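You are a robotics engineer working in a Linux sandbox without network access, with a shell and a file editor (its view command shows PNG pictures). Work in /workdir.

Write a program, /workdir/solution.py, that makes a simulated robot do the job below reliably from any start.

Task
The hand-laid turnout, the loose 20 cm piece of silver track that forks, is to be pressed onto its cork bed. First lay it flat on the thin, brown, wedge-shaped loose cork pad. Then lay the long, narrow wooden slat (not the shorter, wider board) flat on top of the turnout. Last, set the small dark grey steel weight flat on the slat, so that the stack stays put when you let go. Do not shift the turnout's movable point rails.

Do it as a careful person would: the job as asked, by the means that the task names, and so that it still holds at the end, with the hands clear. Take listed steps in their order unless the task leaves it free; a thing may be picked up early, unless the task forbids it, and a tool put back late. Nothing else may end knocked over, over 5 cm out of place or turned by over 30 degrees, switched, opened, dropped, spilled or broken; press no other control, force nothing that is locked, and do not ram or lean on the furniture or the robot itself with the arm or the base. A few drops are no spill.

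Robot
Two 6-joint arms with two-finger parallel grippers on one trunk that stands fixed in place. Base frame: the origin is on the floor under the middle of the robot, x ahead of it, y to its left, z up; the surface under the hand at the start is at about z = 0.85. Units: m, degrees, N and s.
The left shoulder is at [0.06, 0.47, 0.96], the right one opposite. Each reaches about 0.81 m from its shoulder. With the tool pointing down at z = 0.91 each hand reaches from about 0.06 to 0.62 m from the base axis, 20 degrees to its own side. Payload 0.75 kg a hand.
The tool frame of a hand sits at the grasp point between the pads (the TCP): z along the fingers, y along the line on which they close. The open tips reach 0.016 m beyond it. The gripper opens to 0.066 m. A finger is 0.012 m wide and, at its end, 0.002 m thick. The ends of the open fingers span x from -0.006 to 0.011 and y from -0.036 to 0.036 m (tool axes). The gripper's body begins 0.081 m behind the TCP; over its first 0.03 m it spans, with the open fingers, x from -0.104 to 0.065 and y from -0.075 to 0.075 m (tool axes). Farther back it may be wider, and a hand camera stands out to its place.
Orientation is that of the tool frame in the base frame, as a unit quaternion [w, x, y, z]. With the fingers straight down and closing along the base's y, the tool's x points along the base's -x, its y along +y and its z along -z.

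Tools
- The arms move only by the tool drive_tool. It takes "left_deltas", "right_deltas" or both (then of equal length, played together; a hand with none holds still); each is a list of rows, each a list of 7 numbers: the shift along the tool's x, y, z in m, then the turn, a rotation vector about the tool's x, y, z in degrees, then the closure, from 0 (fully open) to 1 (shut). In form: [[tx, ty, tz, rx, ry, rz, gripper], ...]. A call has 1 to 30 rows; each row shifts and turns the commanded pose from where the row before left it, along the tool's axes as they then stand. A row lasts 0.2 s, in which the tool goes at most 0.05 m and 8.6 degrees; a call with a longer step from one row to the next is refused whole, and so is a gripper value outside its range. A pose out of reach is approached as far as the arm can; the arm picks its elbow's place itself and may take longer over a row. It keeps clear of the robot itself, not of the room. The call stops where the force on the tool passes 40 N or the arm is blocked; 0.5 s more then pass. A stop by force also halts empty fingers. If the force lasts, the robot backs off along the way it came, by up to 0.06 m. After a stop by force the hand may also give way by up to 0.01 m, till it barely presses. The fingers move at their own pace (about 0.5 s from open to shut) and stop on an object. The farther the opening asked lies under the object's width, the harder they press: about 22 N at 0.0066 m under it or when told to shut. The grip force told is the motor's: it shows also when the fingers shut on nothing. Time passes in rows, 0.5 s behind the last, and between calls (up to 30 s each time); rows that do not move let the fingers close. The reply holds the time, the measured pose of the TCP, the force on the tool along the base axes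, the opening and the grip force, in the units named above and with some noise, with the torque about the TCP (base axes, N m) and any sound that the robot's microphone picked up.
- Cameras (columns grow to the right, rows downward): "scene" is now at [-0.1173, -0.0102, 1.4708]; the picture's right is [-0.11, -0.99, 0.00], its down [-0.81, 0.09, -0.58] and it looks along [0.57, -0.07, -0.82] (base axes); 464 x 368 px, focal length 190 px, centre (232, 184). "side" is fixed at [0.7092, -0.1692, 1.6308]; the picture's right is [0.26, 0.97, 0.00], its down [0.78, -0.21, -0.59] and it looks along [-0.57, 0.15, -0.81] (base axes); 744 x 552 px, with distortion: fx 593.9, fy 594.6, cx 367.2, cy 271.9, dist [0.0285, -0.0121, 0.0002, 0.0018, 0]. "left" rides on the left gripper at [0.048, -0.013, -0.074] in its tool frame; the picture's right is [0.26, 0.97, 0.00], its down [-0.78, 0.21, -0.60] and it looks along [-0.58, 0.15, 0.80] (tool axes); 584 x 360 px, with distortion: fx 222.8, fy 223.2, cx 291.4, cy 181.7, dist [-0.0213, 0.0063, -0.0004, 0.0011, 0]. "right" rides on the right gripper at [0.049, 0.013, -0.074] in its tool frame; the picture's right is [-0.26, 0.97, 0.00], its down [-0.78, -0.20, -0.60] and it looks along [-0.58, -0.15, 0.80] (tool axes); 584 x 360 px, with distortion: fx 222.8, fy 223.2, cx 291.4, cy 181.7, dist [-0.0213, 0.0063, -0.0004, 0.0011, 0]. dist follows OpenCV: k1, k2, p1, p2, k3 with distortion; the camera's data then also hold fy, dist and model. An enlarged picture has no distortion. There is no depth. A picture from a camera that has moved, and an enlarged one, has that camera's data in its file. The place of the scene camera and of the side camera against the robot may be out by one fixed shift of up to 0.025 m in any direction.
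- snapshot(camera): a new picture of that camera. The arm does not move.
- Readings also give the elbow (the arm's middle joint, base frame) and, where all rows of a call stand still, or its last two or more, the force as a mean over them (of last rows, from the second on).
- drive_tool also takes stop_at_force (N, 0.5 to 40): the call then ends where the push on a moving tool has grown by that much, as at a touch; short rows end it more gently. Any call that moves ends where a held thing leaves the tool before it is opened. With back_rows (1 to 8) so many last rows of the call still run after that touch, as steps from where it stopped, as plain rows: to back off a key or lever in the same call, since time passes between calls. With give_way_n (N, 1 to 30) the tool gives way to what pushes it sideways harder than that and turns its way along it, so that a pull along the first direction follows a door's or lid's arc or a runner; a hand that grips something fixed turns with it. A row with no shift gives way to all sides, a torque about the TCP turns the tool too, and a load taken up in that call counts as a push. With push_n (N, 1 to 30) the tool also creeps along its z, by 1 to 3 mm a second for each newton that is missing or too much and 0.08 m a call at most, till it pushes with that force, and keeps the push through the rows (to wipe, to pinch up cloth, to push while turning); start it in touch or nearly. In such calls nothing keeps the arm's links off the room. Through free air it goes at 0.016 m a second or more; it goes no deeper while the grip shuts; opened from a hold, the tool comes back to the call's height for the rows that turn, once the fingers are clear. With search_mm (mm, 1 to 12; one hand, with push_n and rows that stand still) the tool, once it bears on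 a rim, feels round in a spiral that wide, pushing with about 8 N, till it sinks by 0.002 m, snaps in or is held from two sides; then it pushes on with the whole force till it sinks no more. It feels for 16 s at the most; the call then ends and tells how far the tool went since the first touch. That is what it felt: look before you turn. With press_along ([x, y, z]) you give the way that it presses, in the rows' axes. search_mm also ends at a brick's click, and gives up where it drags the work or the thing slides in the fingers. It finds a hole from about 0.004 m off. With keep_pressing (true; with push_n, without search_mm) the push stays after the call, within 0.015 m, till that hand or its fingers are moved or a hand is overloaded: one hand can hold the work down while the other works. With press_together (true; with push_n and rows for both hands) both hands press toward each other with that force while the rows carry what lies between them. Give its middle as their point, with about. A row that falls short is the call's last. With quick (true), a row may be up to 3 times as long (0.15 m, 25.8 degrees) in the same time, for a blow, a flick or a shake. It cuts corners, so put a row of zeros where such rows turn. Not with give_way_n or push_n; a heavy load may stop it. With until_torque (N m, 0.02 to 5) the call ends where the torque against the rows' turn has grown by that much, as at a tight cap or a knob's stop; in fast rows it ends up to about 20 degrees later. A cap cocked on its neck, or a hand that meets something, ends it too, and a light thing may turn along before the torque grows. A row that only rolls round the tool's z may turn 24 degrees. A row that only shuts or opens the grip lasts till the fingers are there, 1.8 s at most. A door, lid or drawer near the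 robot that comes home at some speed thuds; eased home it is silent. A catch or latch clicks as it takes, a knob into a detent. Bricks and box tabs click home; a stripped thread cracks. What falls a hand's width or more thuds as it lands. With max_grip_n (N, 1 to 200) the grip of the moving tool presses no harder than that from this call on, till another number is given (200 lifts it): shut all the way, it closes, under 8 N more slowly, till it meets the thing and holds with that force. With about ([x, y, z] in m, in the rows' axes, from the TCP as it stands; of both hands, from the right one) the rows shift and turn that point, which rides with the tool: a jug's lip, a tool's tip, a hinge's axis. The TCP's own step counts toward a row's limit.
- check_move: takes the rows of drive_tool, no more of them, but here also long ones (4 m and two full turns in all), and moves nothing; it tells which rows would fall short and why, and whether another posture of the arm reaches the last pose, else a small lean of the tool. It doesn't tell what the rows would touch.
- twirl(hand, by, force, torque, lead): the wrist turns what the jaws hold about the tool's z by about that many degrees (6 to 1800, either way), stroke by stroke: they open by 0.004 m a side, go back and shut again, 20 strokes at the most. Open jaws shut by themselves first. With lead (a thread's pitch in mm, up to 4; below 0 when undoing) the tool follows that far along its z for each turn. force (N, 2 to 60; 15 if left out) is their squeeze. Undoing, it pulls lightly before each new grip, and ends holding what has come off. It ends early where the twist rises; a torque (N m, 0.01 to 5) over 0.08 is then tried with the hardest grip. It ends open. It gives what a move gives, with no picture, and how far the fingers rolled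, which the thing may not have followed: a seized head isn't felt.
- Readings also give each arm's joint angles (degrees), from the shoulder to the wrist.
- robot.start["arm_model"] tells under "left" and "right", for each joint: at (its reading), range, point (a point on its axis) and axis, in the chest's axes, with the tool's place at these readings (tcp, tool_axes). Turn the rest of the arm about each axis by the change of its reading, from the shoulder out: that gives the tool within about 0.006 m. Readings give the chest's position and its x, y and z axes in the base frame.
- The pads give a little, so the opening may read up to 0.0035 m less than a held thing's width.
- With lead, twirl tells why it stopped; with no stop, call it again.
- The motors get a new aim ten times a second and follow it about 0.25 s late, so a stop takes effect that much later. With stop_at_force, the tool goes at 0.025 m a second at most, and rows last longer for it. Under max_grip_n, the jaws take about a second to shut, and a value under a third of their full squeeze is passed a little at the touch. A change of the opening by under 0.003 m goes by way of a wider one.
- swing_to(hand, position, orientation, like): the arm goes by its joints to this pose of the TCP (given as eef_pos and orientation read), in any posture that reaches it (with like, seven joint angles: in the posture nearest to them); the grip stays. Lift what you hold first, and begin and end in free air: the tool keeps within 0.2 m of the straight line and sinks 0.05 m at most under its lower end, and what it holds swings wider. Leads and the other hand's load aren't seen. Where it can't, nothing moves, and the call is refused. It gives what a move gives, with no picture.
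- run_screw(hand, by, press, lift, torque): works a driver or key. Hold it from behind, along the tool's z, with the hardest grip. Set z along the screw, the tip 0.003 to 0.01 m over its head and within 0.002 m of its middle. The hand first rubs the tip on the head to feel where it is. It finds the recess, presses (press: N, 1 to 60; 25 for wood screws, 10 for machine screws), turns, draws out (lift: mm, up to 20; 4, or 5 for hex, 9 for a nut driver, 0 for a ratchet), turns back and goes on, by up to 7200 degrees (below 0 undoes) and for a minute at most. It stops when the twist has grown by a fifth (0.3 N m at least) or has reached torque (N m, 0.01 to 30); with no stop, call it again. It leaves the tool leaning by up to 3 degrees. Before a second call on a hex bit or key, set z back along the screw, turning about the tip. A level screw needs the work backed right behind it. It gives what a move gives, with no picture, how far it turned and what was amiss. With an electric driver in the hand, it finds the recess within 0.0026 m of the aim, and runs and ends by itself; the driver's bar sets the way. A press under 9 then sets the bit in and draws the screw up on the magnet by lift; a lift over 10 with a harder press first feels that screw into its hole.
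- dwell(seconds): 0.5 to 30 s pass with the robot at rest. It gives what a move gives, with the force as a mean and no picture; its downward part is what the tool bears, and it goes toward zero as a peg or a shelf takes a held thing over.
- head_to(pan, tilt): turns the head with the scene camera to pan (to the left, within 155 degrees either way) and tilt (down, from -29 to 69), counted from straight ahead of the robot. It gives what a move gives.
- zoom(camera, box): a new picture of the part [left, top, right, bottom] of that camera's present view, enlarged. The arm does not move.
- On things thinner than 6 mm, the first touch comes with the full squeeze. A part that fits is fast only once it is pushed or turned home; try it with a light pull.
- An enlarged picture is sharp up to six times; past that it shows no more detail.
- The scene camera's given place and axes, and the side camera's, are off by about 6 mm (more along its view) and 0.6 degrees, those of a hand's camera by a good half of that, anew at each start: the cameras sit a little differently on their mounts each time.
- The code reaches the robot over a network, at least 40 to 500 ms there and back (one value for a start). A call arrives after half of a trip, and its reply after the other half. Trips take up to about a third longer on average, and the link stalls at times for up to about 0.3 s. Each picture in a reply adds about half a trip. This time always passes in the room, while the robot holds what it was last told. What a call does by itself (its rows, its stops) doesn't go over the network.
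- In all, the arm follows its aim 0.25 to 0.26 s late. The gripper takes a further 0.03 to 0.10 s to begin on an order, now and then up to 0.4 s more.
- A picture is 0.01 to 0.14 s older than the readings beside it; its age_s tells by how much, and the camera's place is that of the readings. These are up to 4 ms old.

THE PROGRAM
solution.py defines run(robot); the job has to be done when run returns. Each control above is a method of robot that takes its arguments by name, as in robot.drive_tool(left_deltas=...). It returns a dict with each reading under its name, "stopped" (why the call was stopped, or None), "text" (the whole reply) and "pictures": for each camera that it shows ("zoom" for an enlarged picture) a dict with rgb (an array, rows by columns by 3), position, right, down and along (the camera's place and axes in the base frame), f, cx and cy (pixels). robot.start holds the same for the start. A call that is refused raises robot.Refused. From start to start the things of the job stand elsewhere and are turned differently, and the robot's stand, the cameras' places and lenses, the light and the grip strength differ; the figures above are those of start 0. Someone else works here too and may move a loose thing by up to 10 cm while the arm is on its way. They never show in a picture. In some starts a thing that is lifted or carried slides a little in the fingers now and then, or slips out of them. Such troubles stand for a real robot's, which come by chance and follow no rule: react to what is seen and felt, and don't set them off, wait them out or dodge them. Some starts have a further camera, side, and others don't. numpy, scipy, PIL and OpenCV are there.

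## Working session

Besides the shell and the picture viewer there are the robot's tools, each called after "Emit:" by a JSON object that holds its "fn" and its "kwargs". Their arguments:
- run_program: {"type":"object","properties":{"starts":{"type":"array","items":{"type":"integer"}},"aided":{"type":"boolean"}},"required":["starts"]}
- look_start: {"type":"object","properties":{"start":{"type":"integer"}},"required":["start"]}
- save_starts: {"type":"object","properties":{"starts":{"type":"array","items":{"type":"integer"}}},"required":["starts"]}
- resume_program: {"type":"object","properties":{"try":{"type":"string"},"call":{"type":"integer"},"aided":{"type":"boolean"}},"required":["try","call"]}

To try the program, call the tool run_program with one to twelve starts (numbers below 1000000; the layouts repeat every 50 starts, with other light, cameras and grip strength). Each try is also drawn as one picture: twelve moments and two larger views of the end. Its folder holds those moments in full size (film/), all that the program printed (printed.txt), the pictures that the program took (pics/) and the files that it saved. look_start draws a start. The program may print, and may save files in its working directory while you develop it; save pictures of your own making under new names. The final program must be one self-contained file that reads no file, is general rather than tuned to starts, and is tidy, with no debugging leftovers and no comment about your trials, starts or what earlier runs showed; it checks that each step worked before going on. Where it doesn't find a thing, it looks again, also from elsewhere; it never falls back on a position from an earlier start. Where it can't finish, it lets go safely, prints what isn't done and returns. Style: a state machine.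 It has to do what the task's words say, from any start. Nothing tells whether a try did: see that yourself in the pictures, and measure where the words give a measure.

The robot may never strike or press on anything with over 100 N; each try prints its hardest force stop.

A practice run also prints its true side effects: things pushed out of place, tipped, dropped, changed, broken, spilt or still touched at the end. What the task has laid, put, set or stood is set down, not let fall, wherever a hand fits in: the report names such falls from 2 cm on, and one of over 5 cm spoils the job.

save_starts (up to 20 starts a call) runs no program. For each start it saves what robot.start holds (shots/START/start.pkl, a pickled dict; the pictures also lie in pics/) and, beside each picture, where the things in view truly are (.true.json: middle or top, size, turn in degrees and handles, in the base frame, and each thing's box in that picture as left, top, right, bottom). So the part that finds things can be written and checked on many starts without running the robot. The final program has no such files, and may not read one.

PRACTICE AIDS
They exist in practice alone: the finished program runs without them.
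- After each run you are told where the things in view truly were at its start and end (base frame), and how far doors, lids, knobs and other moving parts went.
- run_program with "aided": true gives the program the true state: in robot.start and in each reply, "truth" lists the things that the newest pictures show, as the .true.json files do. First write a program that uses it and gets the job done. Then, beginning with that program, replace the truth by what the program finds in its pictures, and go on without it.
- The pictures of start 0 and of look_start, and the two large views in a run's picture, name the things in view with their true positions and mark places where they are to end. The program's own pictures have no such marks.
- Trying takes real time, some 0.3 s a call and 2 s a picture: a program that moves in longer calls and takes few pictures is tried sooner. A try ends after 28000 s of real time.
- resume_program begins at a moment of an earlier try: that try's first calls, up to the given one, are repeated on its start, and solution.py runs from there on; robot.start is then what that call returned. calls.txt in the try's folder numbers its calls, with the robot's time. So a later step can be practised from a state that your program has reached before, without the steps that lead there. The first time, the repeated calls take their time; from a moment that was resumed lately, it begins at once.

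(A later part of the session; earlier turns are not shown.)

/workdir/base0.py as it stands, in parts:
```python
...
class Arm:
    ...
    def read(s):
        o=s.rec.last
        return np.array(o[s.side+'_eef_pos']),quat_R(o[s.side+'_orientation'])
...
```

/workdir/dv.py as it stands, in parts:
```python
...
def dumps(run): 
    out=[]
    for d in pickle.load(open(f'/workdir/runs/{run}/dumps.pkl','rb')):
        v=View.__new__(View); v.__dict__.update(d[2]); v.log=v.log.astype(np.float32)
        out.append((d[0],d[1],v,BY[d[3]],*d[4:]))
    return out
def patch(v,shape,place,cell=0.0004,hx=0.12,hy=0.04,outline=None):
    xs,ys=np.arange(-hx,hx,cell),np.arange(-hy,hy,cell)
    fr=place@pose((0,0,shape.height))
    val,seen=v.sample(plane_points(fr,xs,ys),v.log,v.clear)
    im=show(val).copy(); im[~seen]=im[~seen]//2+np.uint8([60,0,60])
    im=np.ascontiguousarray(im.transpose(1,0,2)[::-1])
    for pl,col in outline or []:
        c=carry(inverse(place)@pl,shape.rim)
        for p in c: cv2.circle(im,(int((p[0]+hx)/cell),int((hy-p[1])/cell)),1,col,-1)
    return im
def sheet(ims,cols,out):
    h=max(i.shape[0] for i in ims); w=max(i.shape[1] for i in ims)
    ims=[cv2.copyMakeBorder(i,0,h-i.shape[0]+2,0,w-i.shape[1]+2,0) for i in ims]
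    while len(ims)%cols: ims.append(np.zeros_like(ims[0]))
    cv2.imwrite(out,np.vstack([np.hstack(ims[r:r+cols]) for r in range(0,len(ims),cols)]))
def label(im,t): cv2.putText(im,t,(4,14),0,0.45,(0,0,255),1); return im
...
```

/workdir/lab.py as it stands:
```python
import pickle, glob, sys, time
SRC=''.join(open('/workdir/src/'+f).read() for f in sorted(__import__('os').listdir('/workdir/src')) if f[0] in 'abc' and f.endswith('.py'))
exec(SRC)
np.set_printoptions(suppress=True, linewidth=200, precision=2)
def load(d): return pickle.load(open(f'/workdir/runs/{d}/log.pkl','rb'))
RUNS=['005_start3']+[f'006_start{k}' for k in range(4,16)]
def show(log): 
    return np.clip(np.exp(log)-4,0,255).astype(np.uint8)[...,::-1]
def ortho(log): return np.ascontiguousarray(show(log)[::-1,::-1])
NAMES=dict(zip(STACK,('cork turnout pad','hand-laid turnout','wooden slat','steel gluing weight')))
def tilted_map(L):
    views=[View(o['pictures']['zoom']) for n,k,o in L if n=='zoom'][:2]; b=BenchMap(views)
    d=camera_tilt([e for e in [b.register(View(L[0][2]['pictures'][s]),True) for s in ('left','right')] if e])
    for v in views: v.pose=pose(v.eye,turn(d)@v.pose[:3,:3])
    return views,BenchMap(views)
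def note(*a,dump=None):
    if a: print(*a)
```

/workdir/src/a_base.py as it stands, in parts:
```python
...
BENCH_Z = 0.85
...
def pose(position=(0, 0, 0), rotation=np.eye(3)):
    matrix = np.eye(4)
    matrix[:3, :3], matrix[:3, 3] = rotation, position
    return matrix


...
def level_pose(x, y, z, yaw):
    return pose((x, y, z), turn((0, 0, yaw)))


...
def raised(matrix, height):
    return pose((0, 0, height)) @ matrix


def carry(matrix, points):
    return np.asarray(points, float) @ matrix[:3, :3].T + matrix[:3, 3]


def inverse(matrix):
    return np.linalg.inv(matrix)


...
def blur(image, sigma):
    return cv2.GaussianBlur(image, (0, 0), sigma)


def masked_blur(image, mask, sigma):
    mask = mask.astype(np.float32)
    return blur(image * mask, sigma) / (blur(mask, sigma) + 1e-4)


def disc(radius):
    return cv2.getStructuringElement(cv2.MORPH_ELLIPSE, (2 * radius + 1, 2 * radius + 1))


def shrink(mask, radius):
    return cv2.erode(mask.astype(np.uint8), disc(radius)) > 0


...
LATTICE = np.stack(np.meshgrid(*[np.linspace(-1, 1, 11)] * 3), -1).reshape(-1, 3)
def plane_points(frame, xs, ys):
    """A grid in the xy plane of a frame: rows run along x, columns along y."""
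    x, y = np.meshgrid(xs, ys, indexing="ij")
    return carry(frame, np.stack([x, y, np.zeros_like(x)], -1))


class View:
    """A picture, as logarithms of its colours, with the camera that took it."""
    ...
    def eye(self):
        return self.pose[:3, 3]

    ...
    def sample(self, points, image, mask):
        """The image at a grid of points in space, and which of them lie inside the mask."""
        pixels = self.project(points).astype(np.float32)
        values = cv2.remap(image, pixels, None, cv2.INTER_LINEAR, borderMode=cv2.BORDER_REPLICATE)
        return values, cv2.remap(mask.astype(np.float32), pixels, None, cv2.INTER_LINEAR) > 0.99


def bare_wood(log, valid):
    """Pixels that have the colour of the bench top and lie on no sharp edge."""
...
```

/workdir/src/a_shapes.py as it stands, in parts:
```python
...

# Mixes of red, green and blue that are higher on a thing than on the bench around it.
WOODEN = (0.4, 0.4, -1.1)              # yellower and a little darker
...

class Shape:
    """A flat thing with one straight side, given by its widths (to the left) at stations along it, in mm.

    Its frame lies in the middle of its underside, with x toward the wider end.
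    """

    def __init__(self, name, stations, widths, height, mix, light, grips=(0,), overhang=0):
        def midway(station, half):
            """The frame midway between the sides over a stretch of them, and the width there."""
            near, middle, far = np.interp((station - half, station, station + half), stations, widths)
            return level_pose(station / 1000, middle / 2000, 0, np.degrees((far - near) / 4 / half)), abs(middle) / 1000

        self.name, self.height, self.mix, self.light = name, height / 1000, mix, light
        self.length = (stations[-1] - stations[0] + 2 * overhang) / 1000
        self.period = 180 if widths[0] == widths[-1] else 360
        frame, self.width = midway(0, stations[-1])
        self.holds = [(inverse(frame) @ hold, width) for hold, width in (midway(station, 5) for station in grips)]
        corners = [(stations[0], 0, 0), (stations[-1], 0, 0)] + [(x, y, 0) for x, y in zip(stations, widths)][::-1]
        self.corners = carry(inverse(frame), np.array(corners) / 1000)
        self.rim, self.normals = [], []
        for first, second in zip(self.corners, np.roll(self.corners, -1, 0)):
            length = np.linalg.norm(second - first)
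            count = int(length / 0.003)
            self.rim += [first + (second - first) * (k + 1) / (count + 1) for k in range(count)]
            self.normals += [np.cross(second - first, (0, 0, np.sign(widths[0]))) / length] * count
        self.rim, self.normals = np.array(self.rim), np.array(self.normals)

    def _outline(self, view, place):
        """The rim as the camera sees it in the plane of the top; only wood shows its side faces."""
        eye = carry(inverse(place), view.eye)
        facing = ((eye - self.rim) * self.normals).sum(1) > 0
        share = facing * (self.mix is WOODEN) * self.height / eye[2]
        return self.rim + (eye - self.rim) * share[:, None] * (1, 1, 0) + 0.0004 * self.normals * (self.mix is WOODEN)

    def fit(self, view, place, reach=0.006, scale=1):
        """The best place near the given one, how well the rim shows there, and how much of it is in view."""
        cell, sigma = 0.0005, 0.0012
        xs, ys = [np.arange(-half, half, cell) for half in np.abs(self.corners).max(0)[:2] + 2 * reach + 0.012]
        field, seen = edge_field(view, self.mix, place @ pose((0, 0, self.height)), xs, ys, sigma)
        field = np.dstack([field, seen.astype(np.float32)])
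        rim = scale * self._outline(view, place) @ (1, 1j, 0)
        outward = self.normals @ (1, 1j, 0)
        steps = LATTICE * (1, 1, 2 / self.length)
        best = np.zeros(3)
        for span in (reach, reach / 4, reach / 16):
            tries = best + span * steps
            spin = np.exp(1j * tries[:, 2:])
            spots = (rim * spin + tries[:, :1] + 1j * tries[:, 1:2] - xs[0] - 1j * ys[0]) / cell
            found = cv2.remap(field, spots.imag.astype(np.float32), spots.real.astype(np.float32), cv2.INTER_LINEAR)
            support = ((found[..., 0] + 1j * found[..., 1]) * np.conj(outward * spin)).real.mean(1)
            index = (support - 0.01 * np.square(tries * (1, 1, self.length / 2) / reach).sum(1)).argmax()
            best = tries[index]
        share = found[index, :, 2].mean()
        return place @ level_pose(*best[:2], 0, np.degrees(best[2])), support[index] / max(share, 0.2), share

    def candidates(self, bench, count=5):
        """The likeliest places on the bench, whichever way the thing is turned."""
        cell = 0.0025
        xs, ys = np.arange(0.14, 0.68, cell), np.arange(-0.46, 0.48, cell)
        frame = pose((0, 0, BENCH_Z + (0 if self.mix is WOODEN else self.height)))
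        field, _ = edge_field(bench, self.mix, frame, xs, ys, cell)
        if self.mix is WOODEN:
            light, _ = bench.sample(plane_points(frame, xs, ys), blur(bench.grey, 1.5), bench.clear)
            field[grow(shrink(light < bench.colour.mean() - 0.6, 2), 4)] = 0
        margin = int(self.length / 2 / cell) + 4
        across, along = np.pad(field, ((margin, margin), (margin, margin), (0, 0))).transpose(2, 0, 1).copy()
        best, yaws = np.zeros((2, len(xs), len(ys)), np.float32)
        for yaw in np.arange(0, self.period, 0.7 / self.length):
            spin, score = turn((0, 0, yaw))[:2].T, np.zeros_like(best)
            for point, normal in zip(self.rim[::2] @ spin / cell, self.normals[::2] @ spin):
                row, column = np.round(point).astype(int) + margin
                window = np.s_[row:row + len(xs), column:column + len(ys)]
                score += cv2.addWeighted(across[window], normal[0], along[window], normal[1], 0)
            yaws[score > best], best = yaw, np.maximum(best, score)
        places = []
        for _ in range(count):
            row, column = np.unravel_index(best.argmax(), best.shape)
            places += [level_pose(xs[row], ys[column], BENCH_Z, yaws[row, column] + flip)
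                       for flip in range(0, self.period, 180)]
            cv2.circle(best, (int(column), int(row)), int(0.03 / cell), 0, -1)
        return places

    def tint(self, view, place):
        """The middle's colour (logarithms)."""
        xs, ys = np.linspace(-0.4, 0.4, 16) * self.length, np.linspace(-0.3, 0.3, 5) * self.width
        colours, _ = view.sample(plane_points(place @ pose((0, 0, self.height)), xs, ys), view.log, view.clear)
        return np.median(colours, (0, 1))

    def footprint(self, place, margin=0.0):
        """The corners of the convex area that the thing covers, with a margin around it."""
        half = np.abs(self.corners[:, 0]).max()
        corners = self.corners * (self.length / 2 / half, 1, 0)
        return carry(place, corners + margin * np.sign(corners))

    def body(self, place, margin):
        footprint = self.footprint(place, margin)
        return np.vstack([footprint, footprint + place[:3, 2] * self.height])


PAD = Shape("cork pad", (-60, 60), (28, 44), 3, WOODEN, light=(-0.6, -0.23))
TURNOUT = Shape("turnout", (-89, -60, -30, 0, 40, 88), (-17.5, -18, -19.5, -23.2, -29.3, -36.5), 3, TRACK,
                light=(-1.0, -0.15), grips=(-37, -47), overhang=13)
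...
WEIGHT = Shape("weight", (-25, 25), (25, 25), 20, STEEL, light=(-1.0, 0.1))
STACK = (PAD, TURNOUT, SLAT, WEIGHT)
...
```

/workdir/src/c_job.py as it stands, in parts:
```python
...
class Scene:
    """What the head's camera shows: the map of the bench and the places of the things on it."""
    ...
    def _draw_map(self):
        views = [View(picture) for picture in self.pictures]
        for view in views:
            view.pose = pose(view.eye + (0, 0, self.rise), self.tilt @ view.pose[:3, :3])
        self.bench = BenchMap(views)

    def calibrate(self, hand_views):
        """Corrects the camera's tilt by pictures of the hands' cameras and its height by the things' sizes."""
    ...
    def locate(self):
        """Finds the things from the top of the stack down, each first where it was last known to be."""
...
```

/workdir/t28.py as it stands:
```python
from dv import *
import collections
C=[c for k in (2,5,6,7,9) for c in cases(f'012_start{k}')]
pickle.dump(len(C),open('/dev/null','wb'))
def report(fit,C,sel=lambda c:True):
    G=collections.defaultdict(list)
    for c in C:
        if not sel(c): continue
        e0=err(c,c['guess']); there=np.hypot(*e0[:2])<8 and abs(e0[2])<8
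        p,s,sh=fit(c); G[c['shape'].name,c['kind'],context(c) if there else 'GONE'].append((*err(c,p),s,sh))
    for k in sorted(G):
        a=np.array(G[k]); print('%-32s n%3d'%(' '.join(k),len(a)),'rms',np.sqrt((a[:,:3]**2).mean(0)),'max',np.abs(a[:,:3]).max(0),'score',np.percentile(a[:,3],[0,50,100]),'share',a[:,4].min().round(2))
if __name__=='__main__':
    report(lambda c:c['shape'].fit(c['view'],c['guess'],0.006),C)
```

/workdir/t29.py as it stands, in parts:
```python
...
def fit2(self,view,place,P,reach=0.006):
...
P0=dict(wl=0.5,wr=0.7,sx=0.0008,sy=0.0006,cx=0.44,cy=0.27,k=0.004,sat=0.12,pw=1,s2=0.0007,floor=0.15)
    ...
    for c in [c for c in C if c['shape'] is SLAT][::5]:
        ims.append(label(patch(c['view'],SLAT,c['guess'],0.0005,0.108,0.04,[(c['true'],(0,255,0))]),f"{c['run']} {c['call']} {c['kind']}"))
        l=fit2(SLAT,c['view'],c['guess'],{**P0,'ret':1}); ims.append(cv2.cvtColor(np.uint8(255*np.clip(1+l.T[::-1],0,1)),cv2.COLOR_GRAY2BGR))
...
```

View /workdir/v/a.png

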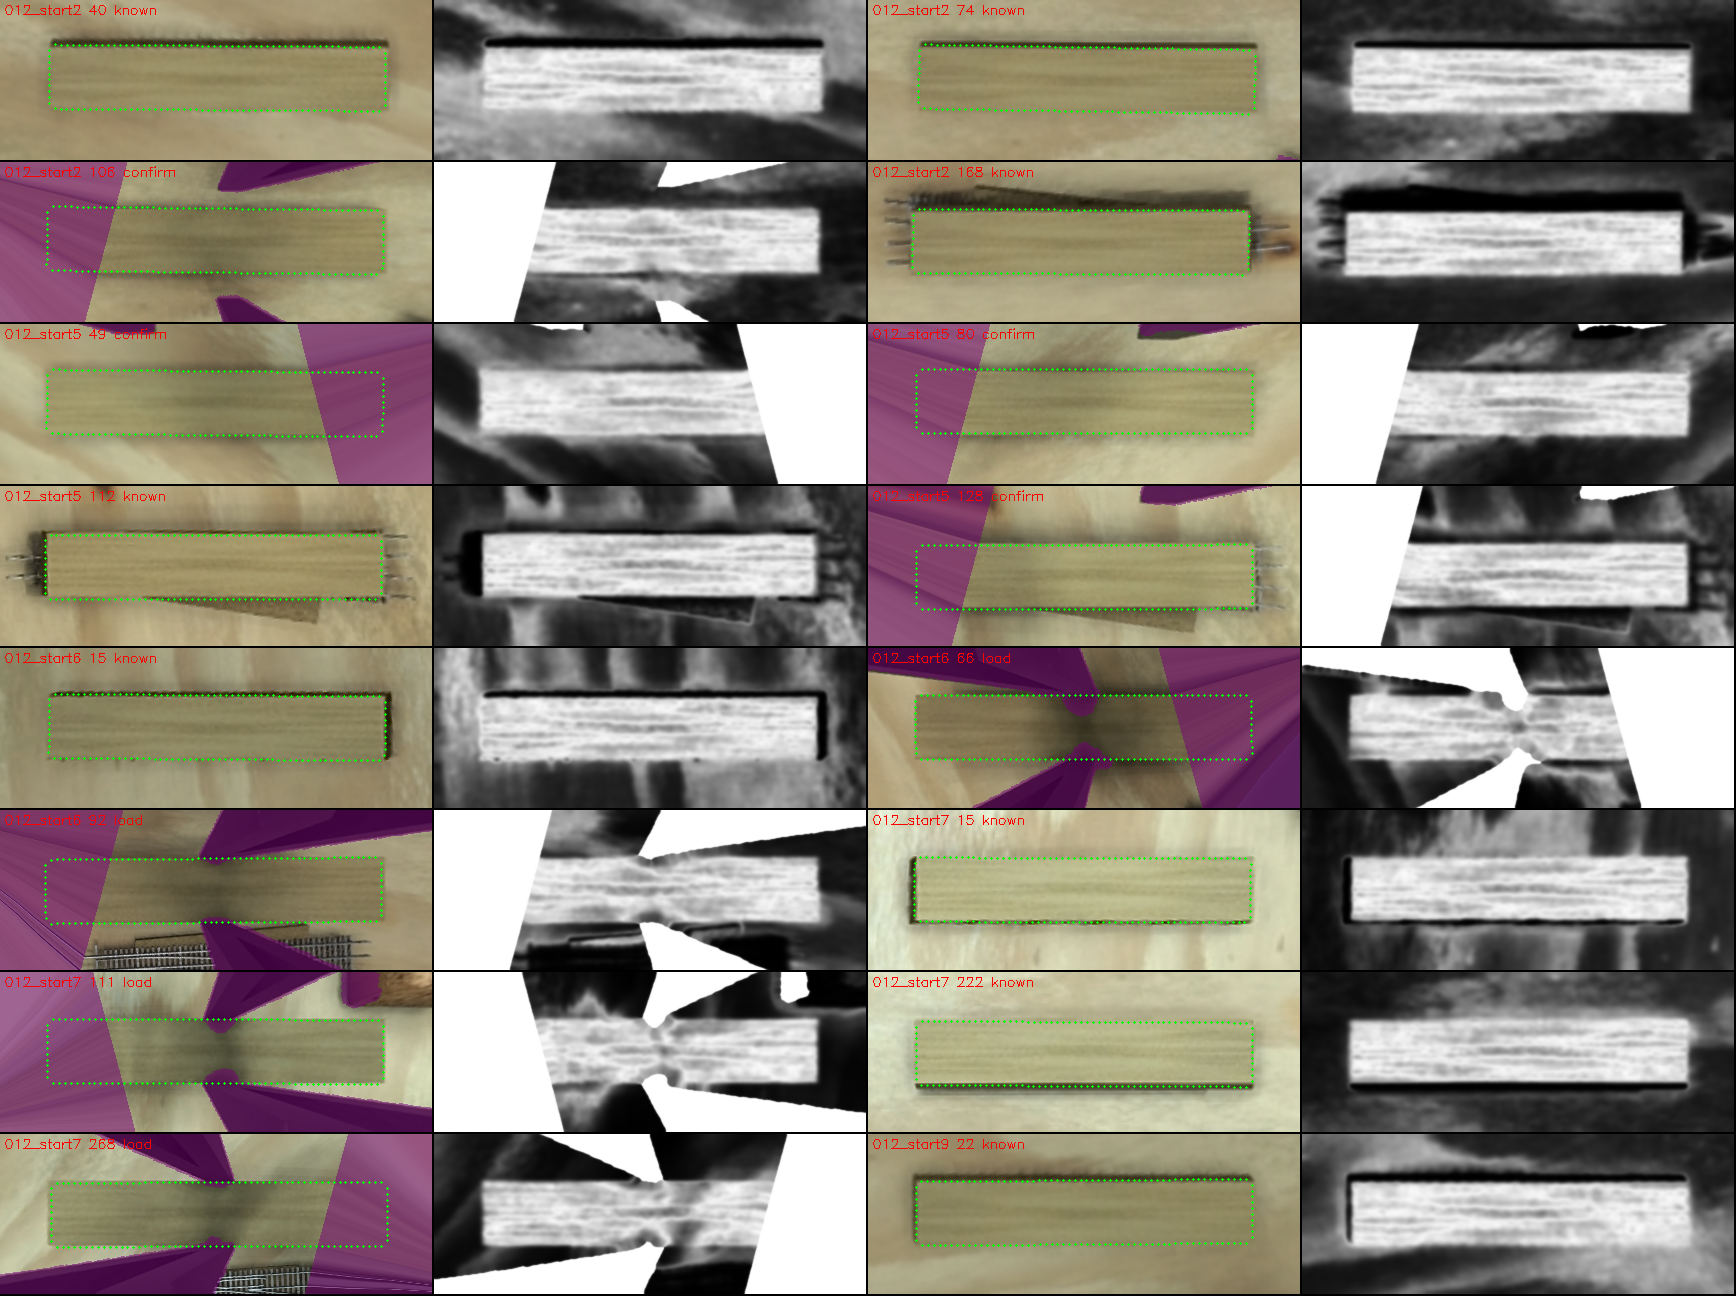

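```bash
cd /workdir; cat > t30.py <<'EOF'
from t29 import *
P1={**P0,'wl':0.25}
for ch in [{'sx':0.002,'sy':0.001,'sat':0.2,'wl':0.25},{'sx':0.002,'sy':0.001,'sat':0.25,'wl':0.12},{'sx':0.002,'sy':0.001,'sat':0.35,'wl':0.4},{'sx':0.0015,'sy':0.0015,'sat':0.25,'wl':0.25,'pw':2}]:
    P={**P1,**ch}; print(ch)
    report(lambda c:fit2(c['shape'],c['view'],c['guess'],P),C,lambda c:c['shape'] is TURNOUT)
print(); report(lambda c:fit2(c['shape'],c['view'],c['guess'],P1),C,lambda c:c['shape'] in (WEIGHT,PAD))
ims=[]; P={**P1,'sx':0.002,'sy':0.001,'sat':0.2}
for c in [c for c in C if c['shape'] is TURNOUT][::6]:
    ims.append(label(patch(c['view'],TURNOUT,c['guess'],0.0005,0.113,0.042,[(c['true'],(0,255,0))]),f"{c['run']} {c['call']} {c['kind']}"))
    l=fit2(TURNOUT,c['view'],c['guess'],{**P,'ret':1}); ims.append(cv2.cvtColor(np.uint8(255*np.clip(1+l.T[::-1],0,1)),cv2.COLOR_GRAY2BGR))
sheet(ims,4,'v/a.png')
EOF
python3 t30.py
```

```text
{'sx': 0.002, 'sy': 0.001, 'sat': 0.2, 'wl': 0.25}
turnout confirm GONE             n  9 rms [68.18 29.6  14.69] max [74.99 62.5  30.46] score [0.13 0.25 0.3 ] share 0.56
turnout confirm free             n 12 rms [1.43 0.94 0.39] max [2.67 1.69 1.01] score [0.64 0.68 0.71] share 0.51
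turnout confirm on               n 14 rms [3.55 0.85 0.64] max [7.41 1.78 1.07] score [0.68 0.73 0.76] share 0.28
turnout known GONE               n  8 rms [69.56 32.13 16.17] max [73.31 63.84 31.73] score [0.12 0.21 0.37] share 1.0
turnout known on                 n 14 rms [7.05 0.93 0.38] max [13.08  2.11  0.63] score [0.49 0.69 0.73] share 0.92
turnout known onunder            n 12 rms [2.98 4.55 1.76] max [4.82 7.61 3.13] score [0.23 0.32 0.48] share 0.19
turnout load free                n 13 rms [2.33 0.89 1.29] max [4.37 1.74 1.86] score [0.58 0.66 0.69] share 0.39
turnout load on                  n 14 rms [2.49 1.04 0.82] max [4.91 2.06 1.87] score [0.58 0.66 0.74] share 0.3
{'sx': 0.002, 'sy': 0.001, 'sat': 0.25, 'wl': 0.12}
turnout confirm GONE             n  9 rms [68.7  29.75 14.79] max [74.91 62.58 30.16] score [0.1  0.21 0.26] share 0.56
turnout confirm free             n 12 rms [1.64 1.   0.6 ] max [2.37 1.76 1.12] score [0.62 0.63 0.66] share 0.51
turnout confirm on               n 14 rms [3.39 0.67 0.44] max [6.81 1.1  0.76] score [0.68 0.72 0.79] share 0.28
turnout known GONE               n  8 rms [68.61 31.6  15.38] max [74.59 62.55 29.78] score [0.1  0.19 0.33] share 1.0
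turnout known on                 n 14 rms [5.74 0.85 0.38] max [10.98  1.31  0.88] score [0.46 0.72 0.78] share 0.92
turnout known onunder            n 12 rms [2.91 4.36 1.59] max [5.12 7.83 3.  ] score [0.16 0.3  0.47] share 0.11
turnout load free                n 13 rms [1.97 1.02 1.36] max [3.85 1.86 1.86] score [0.48 0.62 0.7 ] share 0.38
turnout load on                  n 14 rms [2.18 1.02 1.2 ] max [4.91 2.06 2.37] score [0.55 0.59 0.69] share 0.28
{'sx': 0.002, 'sy': 0.001, 'sat': 0.35, 'wl': 0.4}
turnout confirm GONE             n  9 rms [68.53 30.31 14.22] max [74.91 65.67 28.67] score [0.1  0.26 0.28] share 0.56
turnout confirm free             n 12 rms [1.36 0.51 0.2 ] max [2.6  1.09 0.44] score [0.73 0.78 0.82] share 0.51
turnout confirm on               n 14 rms [2.66 0.45 0.26] max [4.04 1.11 0.56] score [0.73 0.81 0.83] share 0.28
turnout known GONE               n  8 rms [68.89 30.1  14.54] max [73.47 59.73 28.17] score [0.08 0.23 0.33] share 1.0
turnout known on                 n 14 rms [3.94 0.88 0.39] max [6.85 2.01 0.5 ] score [0.56 0.71 0.78] share 0.95
turnout known onunder            n 12 rms [3.15 4.66 1.74] max [4.89 7.54 3.17] score [0.19 0.35 0.45] share 0.19
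turnout load free                n 13 rms [2.54 0.73 0.94] max [4.62 1.42 1.71] score [0.56 0.71 0.78] share 0.37
turnout load on                  n 14 rms [2.27 0.71 0.67] max [3.56 1.45 1.19] score [0.61 0.7  0.79] share 0.3
{'sx': 0.0015, 'sy': 0.0015, 'sat': 0.25, 'wl': 0.25, 'pw': 2}
turnout confirm GONE             n  9 rms [69.11 29.64 14.1 ] max [80.31 62.8  29.74] score [0.02 0.22 0.23] share 0.56
turnout confirm free             n 12 rms [1.42 0.48 0.22] max [2.6  1.09 0.49] score [0.73 0.77 0.83] share 0.51
turnout confirm on               n 14 rms [2.7  0.4  0.34] max [4.11 0.73 0.56] score [0.74 0.82 0.86] share 0.28
turnout known GONE               n  8 rms [67.91 31.39 14.77] max [77.35 62.54 29.36] score [0.03 0.22 0.26] share 1.0
turnout known on                 n 14 rms [3.92 0.86 0.32] max [7.16 1.32 0.5 ] score [0.56 0.79 0.84] share 0.95
turnout known onunder            n 12 rms [3.04 3.85 1.42] max [4.97 7.16 3.08] score [0.12 0.31 0.41] share 0.05
turnout load free                n 13 rms [2.97 0.74 0.85] max [7.69 1.28 1.62] score [0.55 0.7  0.77] share 0.35
turnout load on                  n 14 rms [2.03 0.54 0.63] max [3.34 0.9  1.37] score [0.57 0.68 0.74] share 0.31

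cork pad confirm free            n  9 rms [4.61 0.66 0.66] max [6.87 1.35 1.6 ] score [0.81 0.89 0.91] share 0.21
cork pad known free              n  8 rms [0.71 0.46 0.27] max [1.54 0.78 0.6 ] score [0.73 0.84 0.85] share 0.97
cork pad known under             n 26 rms [1.91 3.84 3.26] max [4.69 6.73 6.19] score [-0.    0.    0.79] share 0.0
weight confirm free              n  8 rms [0.69 1.1  0.88] max [1.25 1.45 1.67] score [0.52 0.54 0.56] share 1.0
weight known free                n 32 rms [1.2  1.44 0.56] max [1.84 2.13 1.75] score [0.53 0.54 0.56] share 1.0
weight known on                  n  2 rms [1.04 1.08 0.3 ] max [1.3  1.32 0.33] score [0.53 0.53 0.54] share 1.0
weight load free                 n  8 rms [1.31 2.62 3.09] max [1.83 5.18 7.81] score [0.53 0.59 0.71] share 0.42
weight load on                   n  2 rms [1.39 4.32 3.77] max [1.47 5.81 4.99] score [0.5  0.54 0.57] share 0.62
```

View /workdir/v/a.png

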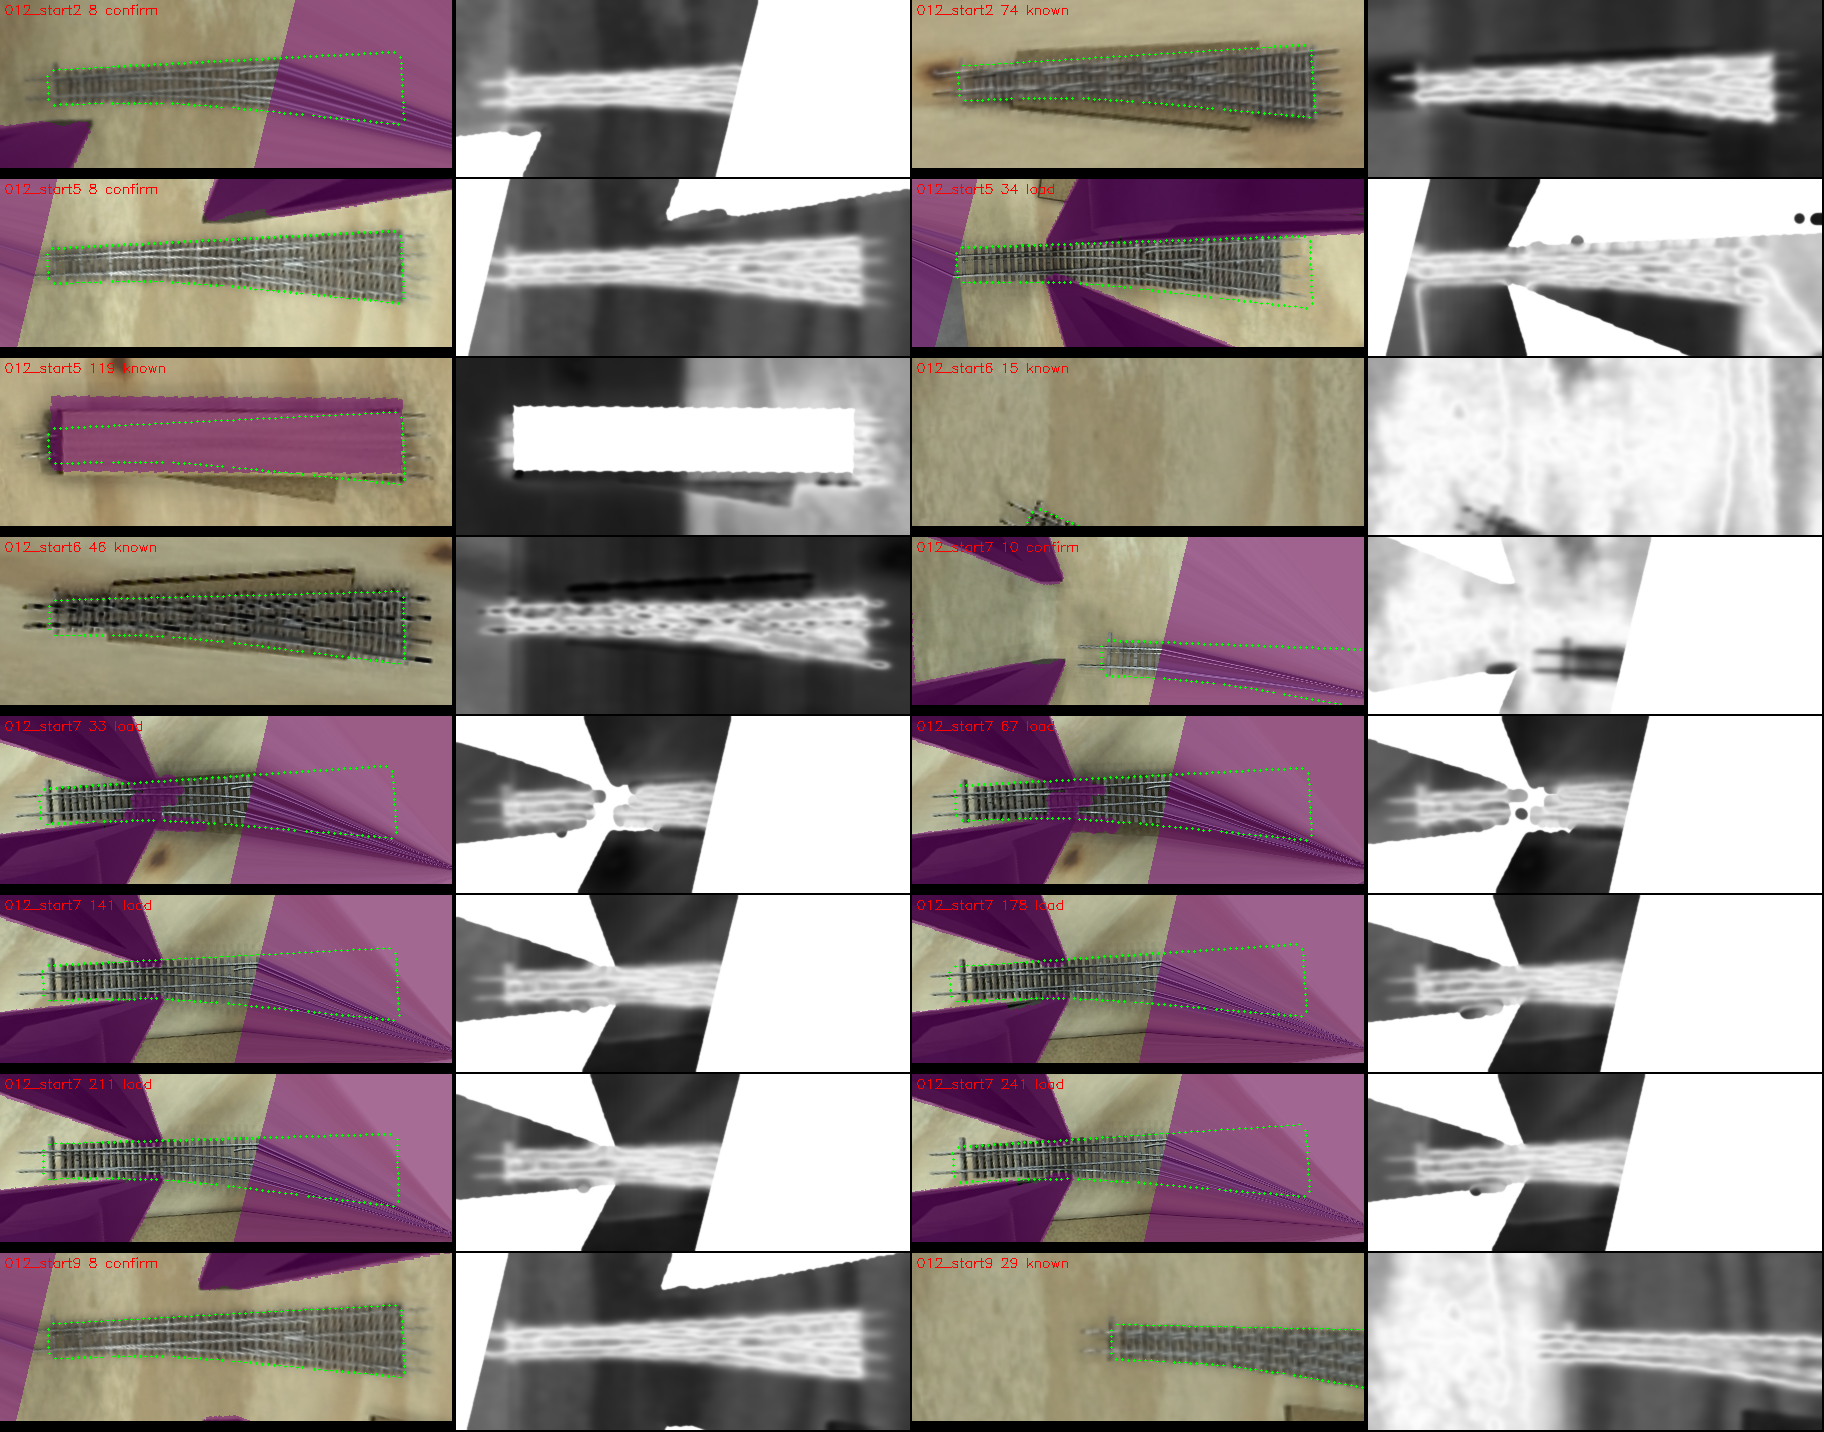

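```bash
cd /workdir; cat > t31.py <<'EOF'
from dv import *
import io,contextlib
def scene_of(L):
    sc=Scene.__new__(Scene); sc.places={}; sc.tilt,sc.rise=np.eye(3),0.0
    sc.pictures=[o['pictures']['zoom'] for n,k,o in L if n=='zoom'][:2]; sc._draw_map(); return sc
W=np.array([[1/3]*3,[0.5,0.5,-1],[1,-1,0]]).T
S=[]
for run in RUNS+['012_start0','012_start2']:
    L=load(run); sc=scene_of(L)
    with contextlib.redirect_stdout(io.StringIO()):
        sc.calibrate([View(L[0][2]['pictures'][s]) for s in ('left','right')]); sc.locate()
    b=sc.bench; w=blur(b.log,1.5)[b.wood]@W
    print(run,'bench',b.colour@W,'sd',w.std(0),*[f'{s.name[:4]} {(s.tint(b,sc.places[s])-b.colour)@W}' for s in STACK])
    S.append((run,{k:v for k,v in b.__dict__.items()},{s.name:p for s,p in sc.places.items()},L[0][2]['truth']))
pickle.dump(S,open('maps.pkl','wb'))
EOF
python3 t31.py
```

```text
005_start3 bench [4.93 0.31 0.09] sd [0.09 0.04 0.03] cork [-0.35  0.1   0.04] turn [-0.51 -0.15 -0.02] slat [-0.15  0.08  0.01] weig [-0.14 -0.4  -0.11]
006_start4 bench [5.04 0.23 0.08] sd [0.08 0.04 0.03] cork [-0.37  0.12  0.05] turn [-0.39 -0.19 -0.05] slat [-0.13  0.08 -0.  ] weig [-0.3  -0.39 -0.12]
006_start5 bench [5.06 0.31 0.09] sd [0.08 0.04 0.03] cork [-0.35  0.13  0.05] turn [-0.52 -0.12 -0.01] slat [-0.14  0.09  0.  ] weig [-0.11 -0.37 -0.11]
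006_start6 bench [4.96 0.25 0.05] sd [0.08 0.04 0.03] cork [-0.34  0.12  0.05] turn [-0.51 -0.16 -0.04] slat [-0.13  0.09  0.  ] weig [-0.19 -0.36 -0.1 ]
006_start7 bench [5.26 0.18 0.01] sd [0.08 0.04 0.02] cork [-0.34  0.13  0.04] turn [-0.4  -0.17 -0.06] slat [-0.12  0.09 -0.01] weig [-0.38 -0.36 -0.12]
006_start8 bench [5.09 0.25 0.04] sd [0.09 0.04 0.03] cork [-0.34  0.12  0.04] turn [-0.44 -0.17 -0.04] slat [-0.11  0.08 -0.01] weig [-0.24 -0.38 -0.12]
006_start9 bench [4.99 0.26 0.04] sd [0.08 0.04 0.03] cork [-0.34  0.12  0.05] turn [-0.36 -0.17 -0.04] slat [-0.13  0.09 -0.  ] weig [-0.22 -0.38 -0.11]
006_start10 bench [5.09 0.25 0.04] sd [0.08 0.04 0.03] cork [-0.35  0.12  0.05] turn [-0.38 -0.16 -0.05] slat [-0.13  0.09 -0.  ] weig [-0.38 -0.37 -0.11]
006_start11 bench [4.83 0.29 0.05] sd [0.09 0.04 0.03] cork [-0.36  0.12  0.04] turn [-0.49 -0.16 -0.05] slat [-0.13  0.09  0.01] weig [-0.3  -0.39 -0.12]
006_start12 bench [4.9  0.25 0.06] sd [0.09 0.04 0.03] cork [-0.39  0.11  0.05] turn [-0.51 -0.16 -0.03] slat [-0.13  0.08  0.01] weig [-0.18 -0.37 -0.11]
006_start13 bench [4.91 0.27 0.06] sd [0.08 0.04 0.03] cork [-0.35  0.13  0.05] turn [-0.39 -0.17 -0.05] slat [-0.14  0.09  0.  ] weig [-0.26 -0.38 -0.11]
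006_start14 bench [5.15 0.27 0.03] sd [0.08 0.04 0.03] cork [-0.34  0.11  0.04] turn [-0.32 -0.18 -0.06] slat [-0.13  0.09 -0.  ] weig [-0.09 -0.36 -0.1 ]
006_start15 bench [4.99 0.23 0.04] sd [0.08 0.04 0.03] cork [-0.36  0.13  0.05] turn [-0.38 -0.15 -0.05] slat [-0.13  0.09  0.  ] weig [-0.09 -0.36 -0.11]
012_start0 bench [5.2  0.31 0.09] sd [0.08 0.04 0.02] cork [-0.32  0.13  0.04] turn [-0.5  -0.11 -0.01] slat [-0.13  0.09  0.  ] weig [-0.11 -0.38 -0.11]
012_start2 bench [5.03 0.27 0.07] sd [0.08 0.04 0.03] cork [-0.35  0.12  0.05] turn [-0.42 -0.17 -0.04] slat [-0.14  0.09  0.  ] weig [-0.28 -0.37 -0.11]
```

```bash
cd /workdir; cp -r src src_v2; python3 - <<'EOF'
p='src/a_shapes.py'; s=open(p).read()
head=s[:s.index('# Mixes of red')]
tail=s[s.index('    def footprint(self'):]
mid='''class Shape:
    """A flat thing with one straight side, given by its widths (to the left) at stations along it, in mm.

    Its frame lies in the middle of its underside, with x toward the wider end. Its tint is its
    colour against the bench top's; colours farther from that than `contrast` are not the thing's.
    """

    def __init__(self, name, stations, widths, height, tint, contrast, speckle=0.5, rim_height=None,
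                 grips=(0,), overhang=0):
        def midway(station, half):
            """The frame midway between the sides over a stretch of them, and the width there."""
            near, middle, far = np.interp((station - half, station, station + half), stations, widths)
            return level_pose(station / 1000, middle / 2000, 0, np.degrees((far - near) / 4 / half)), abs(middle) / 1000

        self.name, self.height, self.face = name, height / 1000, pose((0, 0, (rim_height or height) / 1000))
        self.tint, self.contrast, self.speckle = np.array(tint), contrast, speckle / 1000
        self.length = (stations[-1] - stations[0] + 2 * overhang) / 1000
        self.period = 180 if widths[0] == widths[-1] else 360
        frame, self.width = midway(0, stations[-1])
        self.holds = [(inverse(frame) @ hold, width) for hold, width in (midway(station, 5) for station in grips)]
        corners = [(stations[0], 0, 0), (stations[-1], 0, 0)] + [(x, y, 0) for x, y in zip(stations, widths)][::-1]
        self.corners = carry(inverse(frame), np.array(corners) / 1000)
        rim, normals = [], []
        outline = self.corners @ (1, 1j, 0)
        for first, side in zip(outline, np.roll(outline, -1) - outline):
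            count = int(abs(side) / (0.003 if abs(side.real) > abs(side.imag) else ENDS))
            rim += [first + side * (k + 1) / (count + 1) for k in range(count)]
            normals += [-1j * side / abs(side) * np.sign(widths[0])] * count
        self.rim, self.normals = np.array(rim), np.array(normals)

    def _edges(self, view, frame, xs, ys, sigma):
        """Which way the likeness to the thing's colour falls off in a plane, as arrows of length 0 to 1,
        and where that is seen. Under a hand, with its shadows, the colour along the plane's x axis stands in."""
        cell = xs[1] - xs[0]
        pixels = max(0.4 * cell, 0.0004) * view.focal[0] / np.linalg.norm(view.eye - frame[:3, 3])
        colours, seen = view.sample(plane_points(frame, xs, ys), blur(view.log @ HUES, max(0.3, pixels)), view.clear)
        if isinstance(view, BenchMap):
            own = view.colour @ HUES + self.tint
        else:
            core = seen & (np.abs(xs) < 0.42 * self.length)[:, None] & (np.abs(ys) < 0.27 * self.width)
            near = np.exp(-np.abs(xs[:, None] - xs) / 0.004)
            own = (near @ (colours * core[..., None]).sum(1) / (near @ core.sum(1) + 1e-30)[:, None])[:, None]
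        unlike = np.square(masked_blur(colours, seen, self.speckle / cell) - own).sum(2) / self.contrast ** 2
        likeness = masked_blur(1 / (1 + np.float32(unlike)), seen, max(sigma - self.speckle, cell / 2) / cell)
        steps = np.stack([cv2.Sobel(likeness, -1, 0, 1), cv2.Sobel(likeness, -1, 1, 0)], -1) * -0.31 * sigma / cell
        seen = shrink(seen, int(sigma / cell) + 1)
        steps *= seen[..., None]
        strongest = cv2.dilate(np.linalg.norm(steps, axis=2), disc(int(1.5 * sigma / cell)))
        return np.float32(np.dstack([steps / np.hypot(strongest, FLOOR)[..., None], seen]))

    def fit(self, view, place, reach=0.006, scale=1):
        """The best place near the given one, how well the rim shows there, and how much of it is in view."""
        cell = 0.0005
        xs, ys = [np.arange(-half, half, cell) for half in np.abs(self.corners).max(0)[:2] + 2 * reach + 0.008]
        field = self._edges(view, place @ self.face, xs, ys, 0.0012)
        steps, best = LATTICE * (1, 1, 2 / self.length), np.zeros(3)
        for span in (reach, reach / 4, reach / 16):
            tries = best + span * steps
            spin = np.exp(1j * tries[:, 2:])
            spots = (scale * self.rim * spin + tries[:, :1] + 1j * tries[:, 1:2] - xs[0] - 1j * ys[0]) / cell
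            found = cv2.remap(field, np.float32(spots.imag), np.float32(spots.real), cv2.INTER_LINEAR)
            support = ((found[..., 0] + 1j * found[..., 1]) * np.conj(self.normals * spin)).real.mean(1)
            index = (support - 0.01 * np.square(tries * (1, 1, self.length / 2) / reach).sum(1)).argmax()
            best = tries[index]
        share = found[index, :, 2].mean()
        return place @ level_pose(*best[:2], 0, np.degrees(best[2])), support[index] / max(share, 0.2), share

    def candidates(self, bench, count=4):
        """The likeliest places on the bench, whichever way the thing is turned."""
        cell = 0.0025
        xs, ys = np.arange(0.14, 0.68, cell), np.arange(-0.46, 0.48, cell)
        margin = int(self.length / 2 / cell) + 4
        along, across, _ = [np.pad(layer, margin)
                            for layer in cv2.split(self._edges(bench, raised(self.face, BENCH_Z), xs, ys, cell))]
        best, yaws = np.zeros((2, len(xs), len(ys)), np.float32)
        for yaw in np.arange(0, self.period, 0.7 / self.length):
            spin, score = np.exp(1j * np.radians(yaw)), np.zeros_like(best)
            for point, normal in zip(self.rim[::2] * spin / cell, self.normals[::2] * spin):
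                row, column = round(point.real) + margin, round(point.imag) + margin
                window = np.s_[row:row + len(xs), column:column + len(ys)]
                score += cv2.addWeighted(along[window], normal.real, across[window], normal.imag, 0)
            yaws[score > best], best = yaw, np.maximum(best, score)
        places = []
        for _ in range(count):
            row, column = np.unravel_index(best.argmax(), best.shape)
            places += [level_pose(xs[row], ys[column], BENCH_Z, yaws[row, column] + flip)
                       for flip in range(0, self.period, 180)]
            cv2.circle(best, (int(column), int(row)), int(0.03 / cell), 0, -1)
        return places

    def off_colour(self, bench, place):
        """How far the colour within the rim is from the thing's own, in units of its contrast."""
        inside = np.outer((0.2, 0.5, 0.8), self.rim)
        points = carry(place @ self.face, np.stack([inside.real, inside.imag, 0 * inside.real], -1))
        colours, seen = bench.sample(points, blur(bench.log, 1), bench.clear)
        if seen.sum() < 10:
            return 0
        return np.linalg.norm((np.median(colours[seen], 0) - bench.colour) @ HUES - self.tint) / self.contrast

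'''
tail=tail[:tail.index('PAD = Shape')]+'''PAD = Shape("cork pad", (-60, 60), (28, 44), 3, tint=(-0.088, 0.12, 0.032), contrast=0.08)
TURNOUT = Shape("turnout", (-89, -60, -30, 0, 40, 88), (-17.5, -18, -19.5, -23.2, -29.3, -36.5), 3,
                tint=(-0.11, -0.16, -0.028), contrast=0.17, speckle=1.3, rim_height=1.3, grips=(-37, -47), overhang=13)
SLAT = Shape("slat", (-84, 84), (32, 32), 4, tint=(-0.033, 0.087, 0), contrast=0.07,
             grips=(0, -15, 15, -30, 30, -50, 50))
WEIGHT = Shape("weight", (-25, 25), (25, 25), 20, tint=(-0.058, -0.38, -0.078), contrast=0.22)
'''+tail[tail.index('STACK = '):]
pre='''# From red, green and blue to lightness (which counts little), yellowness and redness.
HUES = np.float32([[1 / 12, 0.5, 0.7], [1 / 12, 0.5, -0.7], [1 / 12, -1, 0]])
ENDS, FLOOR = 0.002, 0.15


'''
open(p,'w').write(head+pre+mid+tail)
p='src/a_base.py'; s=open(p).read()
s=s.replace('''    mask = mask.astype(np.float32)
    return blur(image * mask, sigma) / (blur(mask, sigma) + 1e-4)''','''    mask = np.float32(mask if image.ndim == 2 else np.dstack([mask] * 3))
    return blur(image * mask, sigma) / (blur(mask, sigma) + 1e-4)''')
open(p,'w').write(s)
p='dv.py'; s=open(p).read()
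s=s.replace("v=View.__new__(View); v.__dict__.update(d[2]); v.log=v.log.astype(np.float32)","v=View.__new__(BenchMap if d[1]=='known' else View); v.__dict__.update(d[2]); v.log=v.log.astype(np.float32)\n        if d[1]=='known' and 'colour' not in d[2]: v.colour=np.median(v.log[bare_wood(v.log,v.clear)],0)")
s=s.replace("c=carry(inverse(place)@pl,shape.rim)","c=carry(inverse(place)@pl,np.stack([shape.rim.real,shape.rim.imag,0*shape.rim.real],-1))")
s=s.replace("fr=place@pose((0,0,shape.height))","fr=place@shape.face")
open(p,'w').write(s)
EOF
python3 t28.py
```

```text
cork pad confirm free            n  9 rms [4.6  0.66 0.61] max [6.87 1.28 1.18] score [0.83 0.89 0.91] share 0.23
cork pad known free              n  8 rms [0.53 0.49 0.23] max [0.93 0.88 0.46] score [0.77 0.84 0.85] share 0.97
cork pad known under             n 26 rms [1.39 1.41 0.77] max [3.41 3.12 1.68] score [0.24 0.82 0.93] share 0.11
slat confirm free                n 18 rms [1.08 0.67 0.45] max [2.03 1.08 0.75] score [0.82 0.88 0.91] share 0.74
slat confirm on                  n  7 rms [0.49 0.88 0.22] max [1.07 1.12 0.52] score [0.87 0.92 0.93] share 0.44
slat known free                  n 22 rms [0.82 1.06 0.46] max [1.48 1.67 0.94] score [0.77 0.83 0.86] share 1.0
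slat known on                    n 10 rms [0.77 0.93 0.31] max [1.15 1.49 0.56] score [0.77 0.83 0.92] share 1.0
slat known onunder               n  2 rms [0.41 0.63 0.34] max [0.55 0.86 0.47] score [0.85 0.88 0.9 ] share 0.71
slat load free                   n 16 rms [1.26 0.6  0.3 ] max [2.22 1.14 0.57] score [0.75 0.85 0.92] share 0.43
slat load on                     n  4 rms [1.12 0.7  0.31] max [1.66 1.04 0.35] score [0.88 0.9  0.92] share 0.6
turnout confirm GONE             n  9 rms [74.18 30.12 14.3 ] max [84.73 63.74 29.78] score [0.09 0.2  0.22] share 0.54
turnout confirm free             n 12 rms [2.6  0.46 0.29] max [3.59 0.94 0.57] score [0.71 0.75 0.78] share 0.5
turnout confirm on               n 14 rms [2.59 0.5  0.54] max [6.44 1.03 0.93] score [0.69 0.77 0.79] share 0.27
turnout known GONE               n  8 rms [73.03 29.16 14.02] max [77.38 57.66 27.92] score [0.05 0.23 0.24] share 1.0
turnout known on                 n 14 rms [4.1  0.81 0.33] max [6.92 1.78 0.67] score [0.44 0.68 0.78] share 0.92
turnout known onunder            n 12 rms [3.24 3.22 1.33] max [4.43 5.31 2.41] score [0.14 0.26 0.35] share 0.13
turnout load free                n 13 rms [2.24 0.68 0.99] max [4.06 1.17 1.66] score [0.53 0.72 0.77] share 0.37
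turnout load on                  n 14 rms [2.25 0.9  0.71] max [4.39 1.83 1.24] score [0.54 0.71 0.74] share 0.31
weight confirm free              n  8 rms [0.5  0.28 0.43] max [0.79 0.39 0.64] score [0.87 0.89 0.9 ] share 1.0
weight known free                n 32 rms [0.27 0.51 0.47] max [0.38 0.89 0.72] score [0.79 0.85 0.9 ] share 1.0
weight known on                  n  2 rms [0.26 0.21 0.43] max [0.3  0.28 0.59] score [0.84 0.84 0.84] share 1.0
weight load free                 n  8 rms [0.91 1.4  2.06] max [1.54 2.39 3.01] score [0.71 0.86 0.92] share 0.47
weight load on                   n  2 rms [0.79 0.84 2.04] max [1.01 1.15 2.76] score [0.85 0.88 0.91] share 0.5
```

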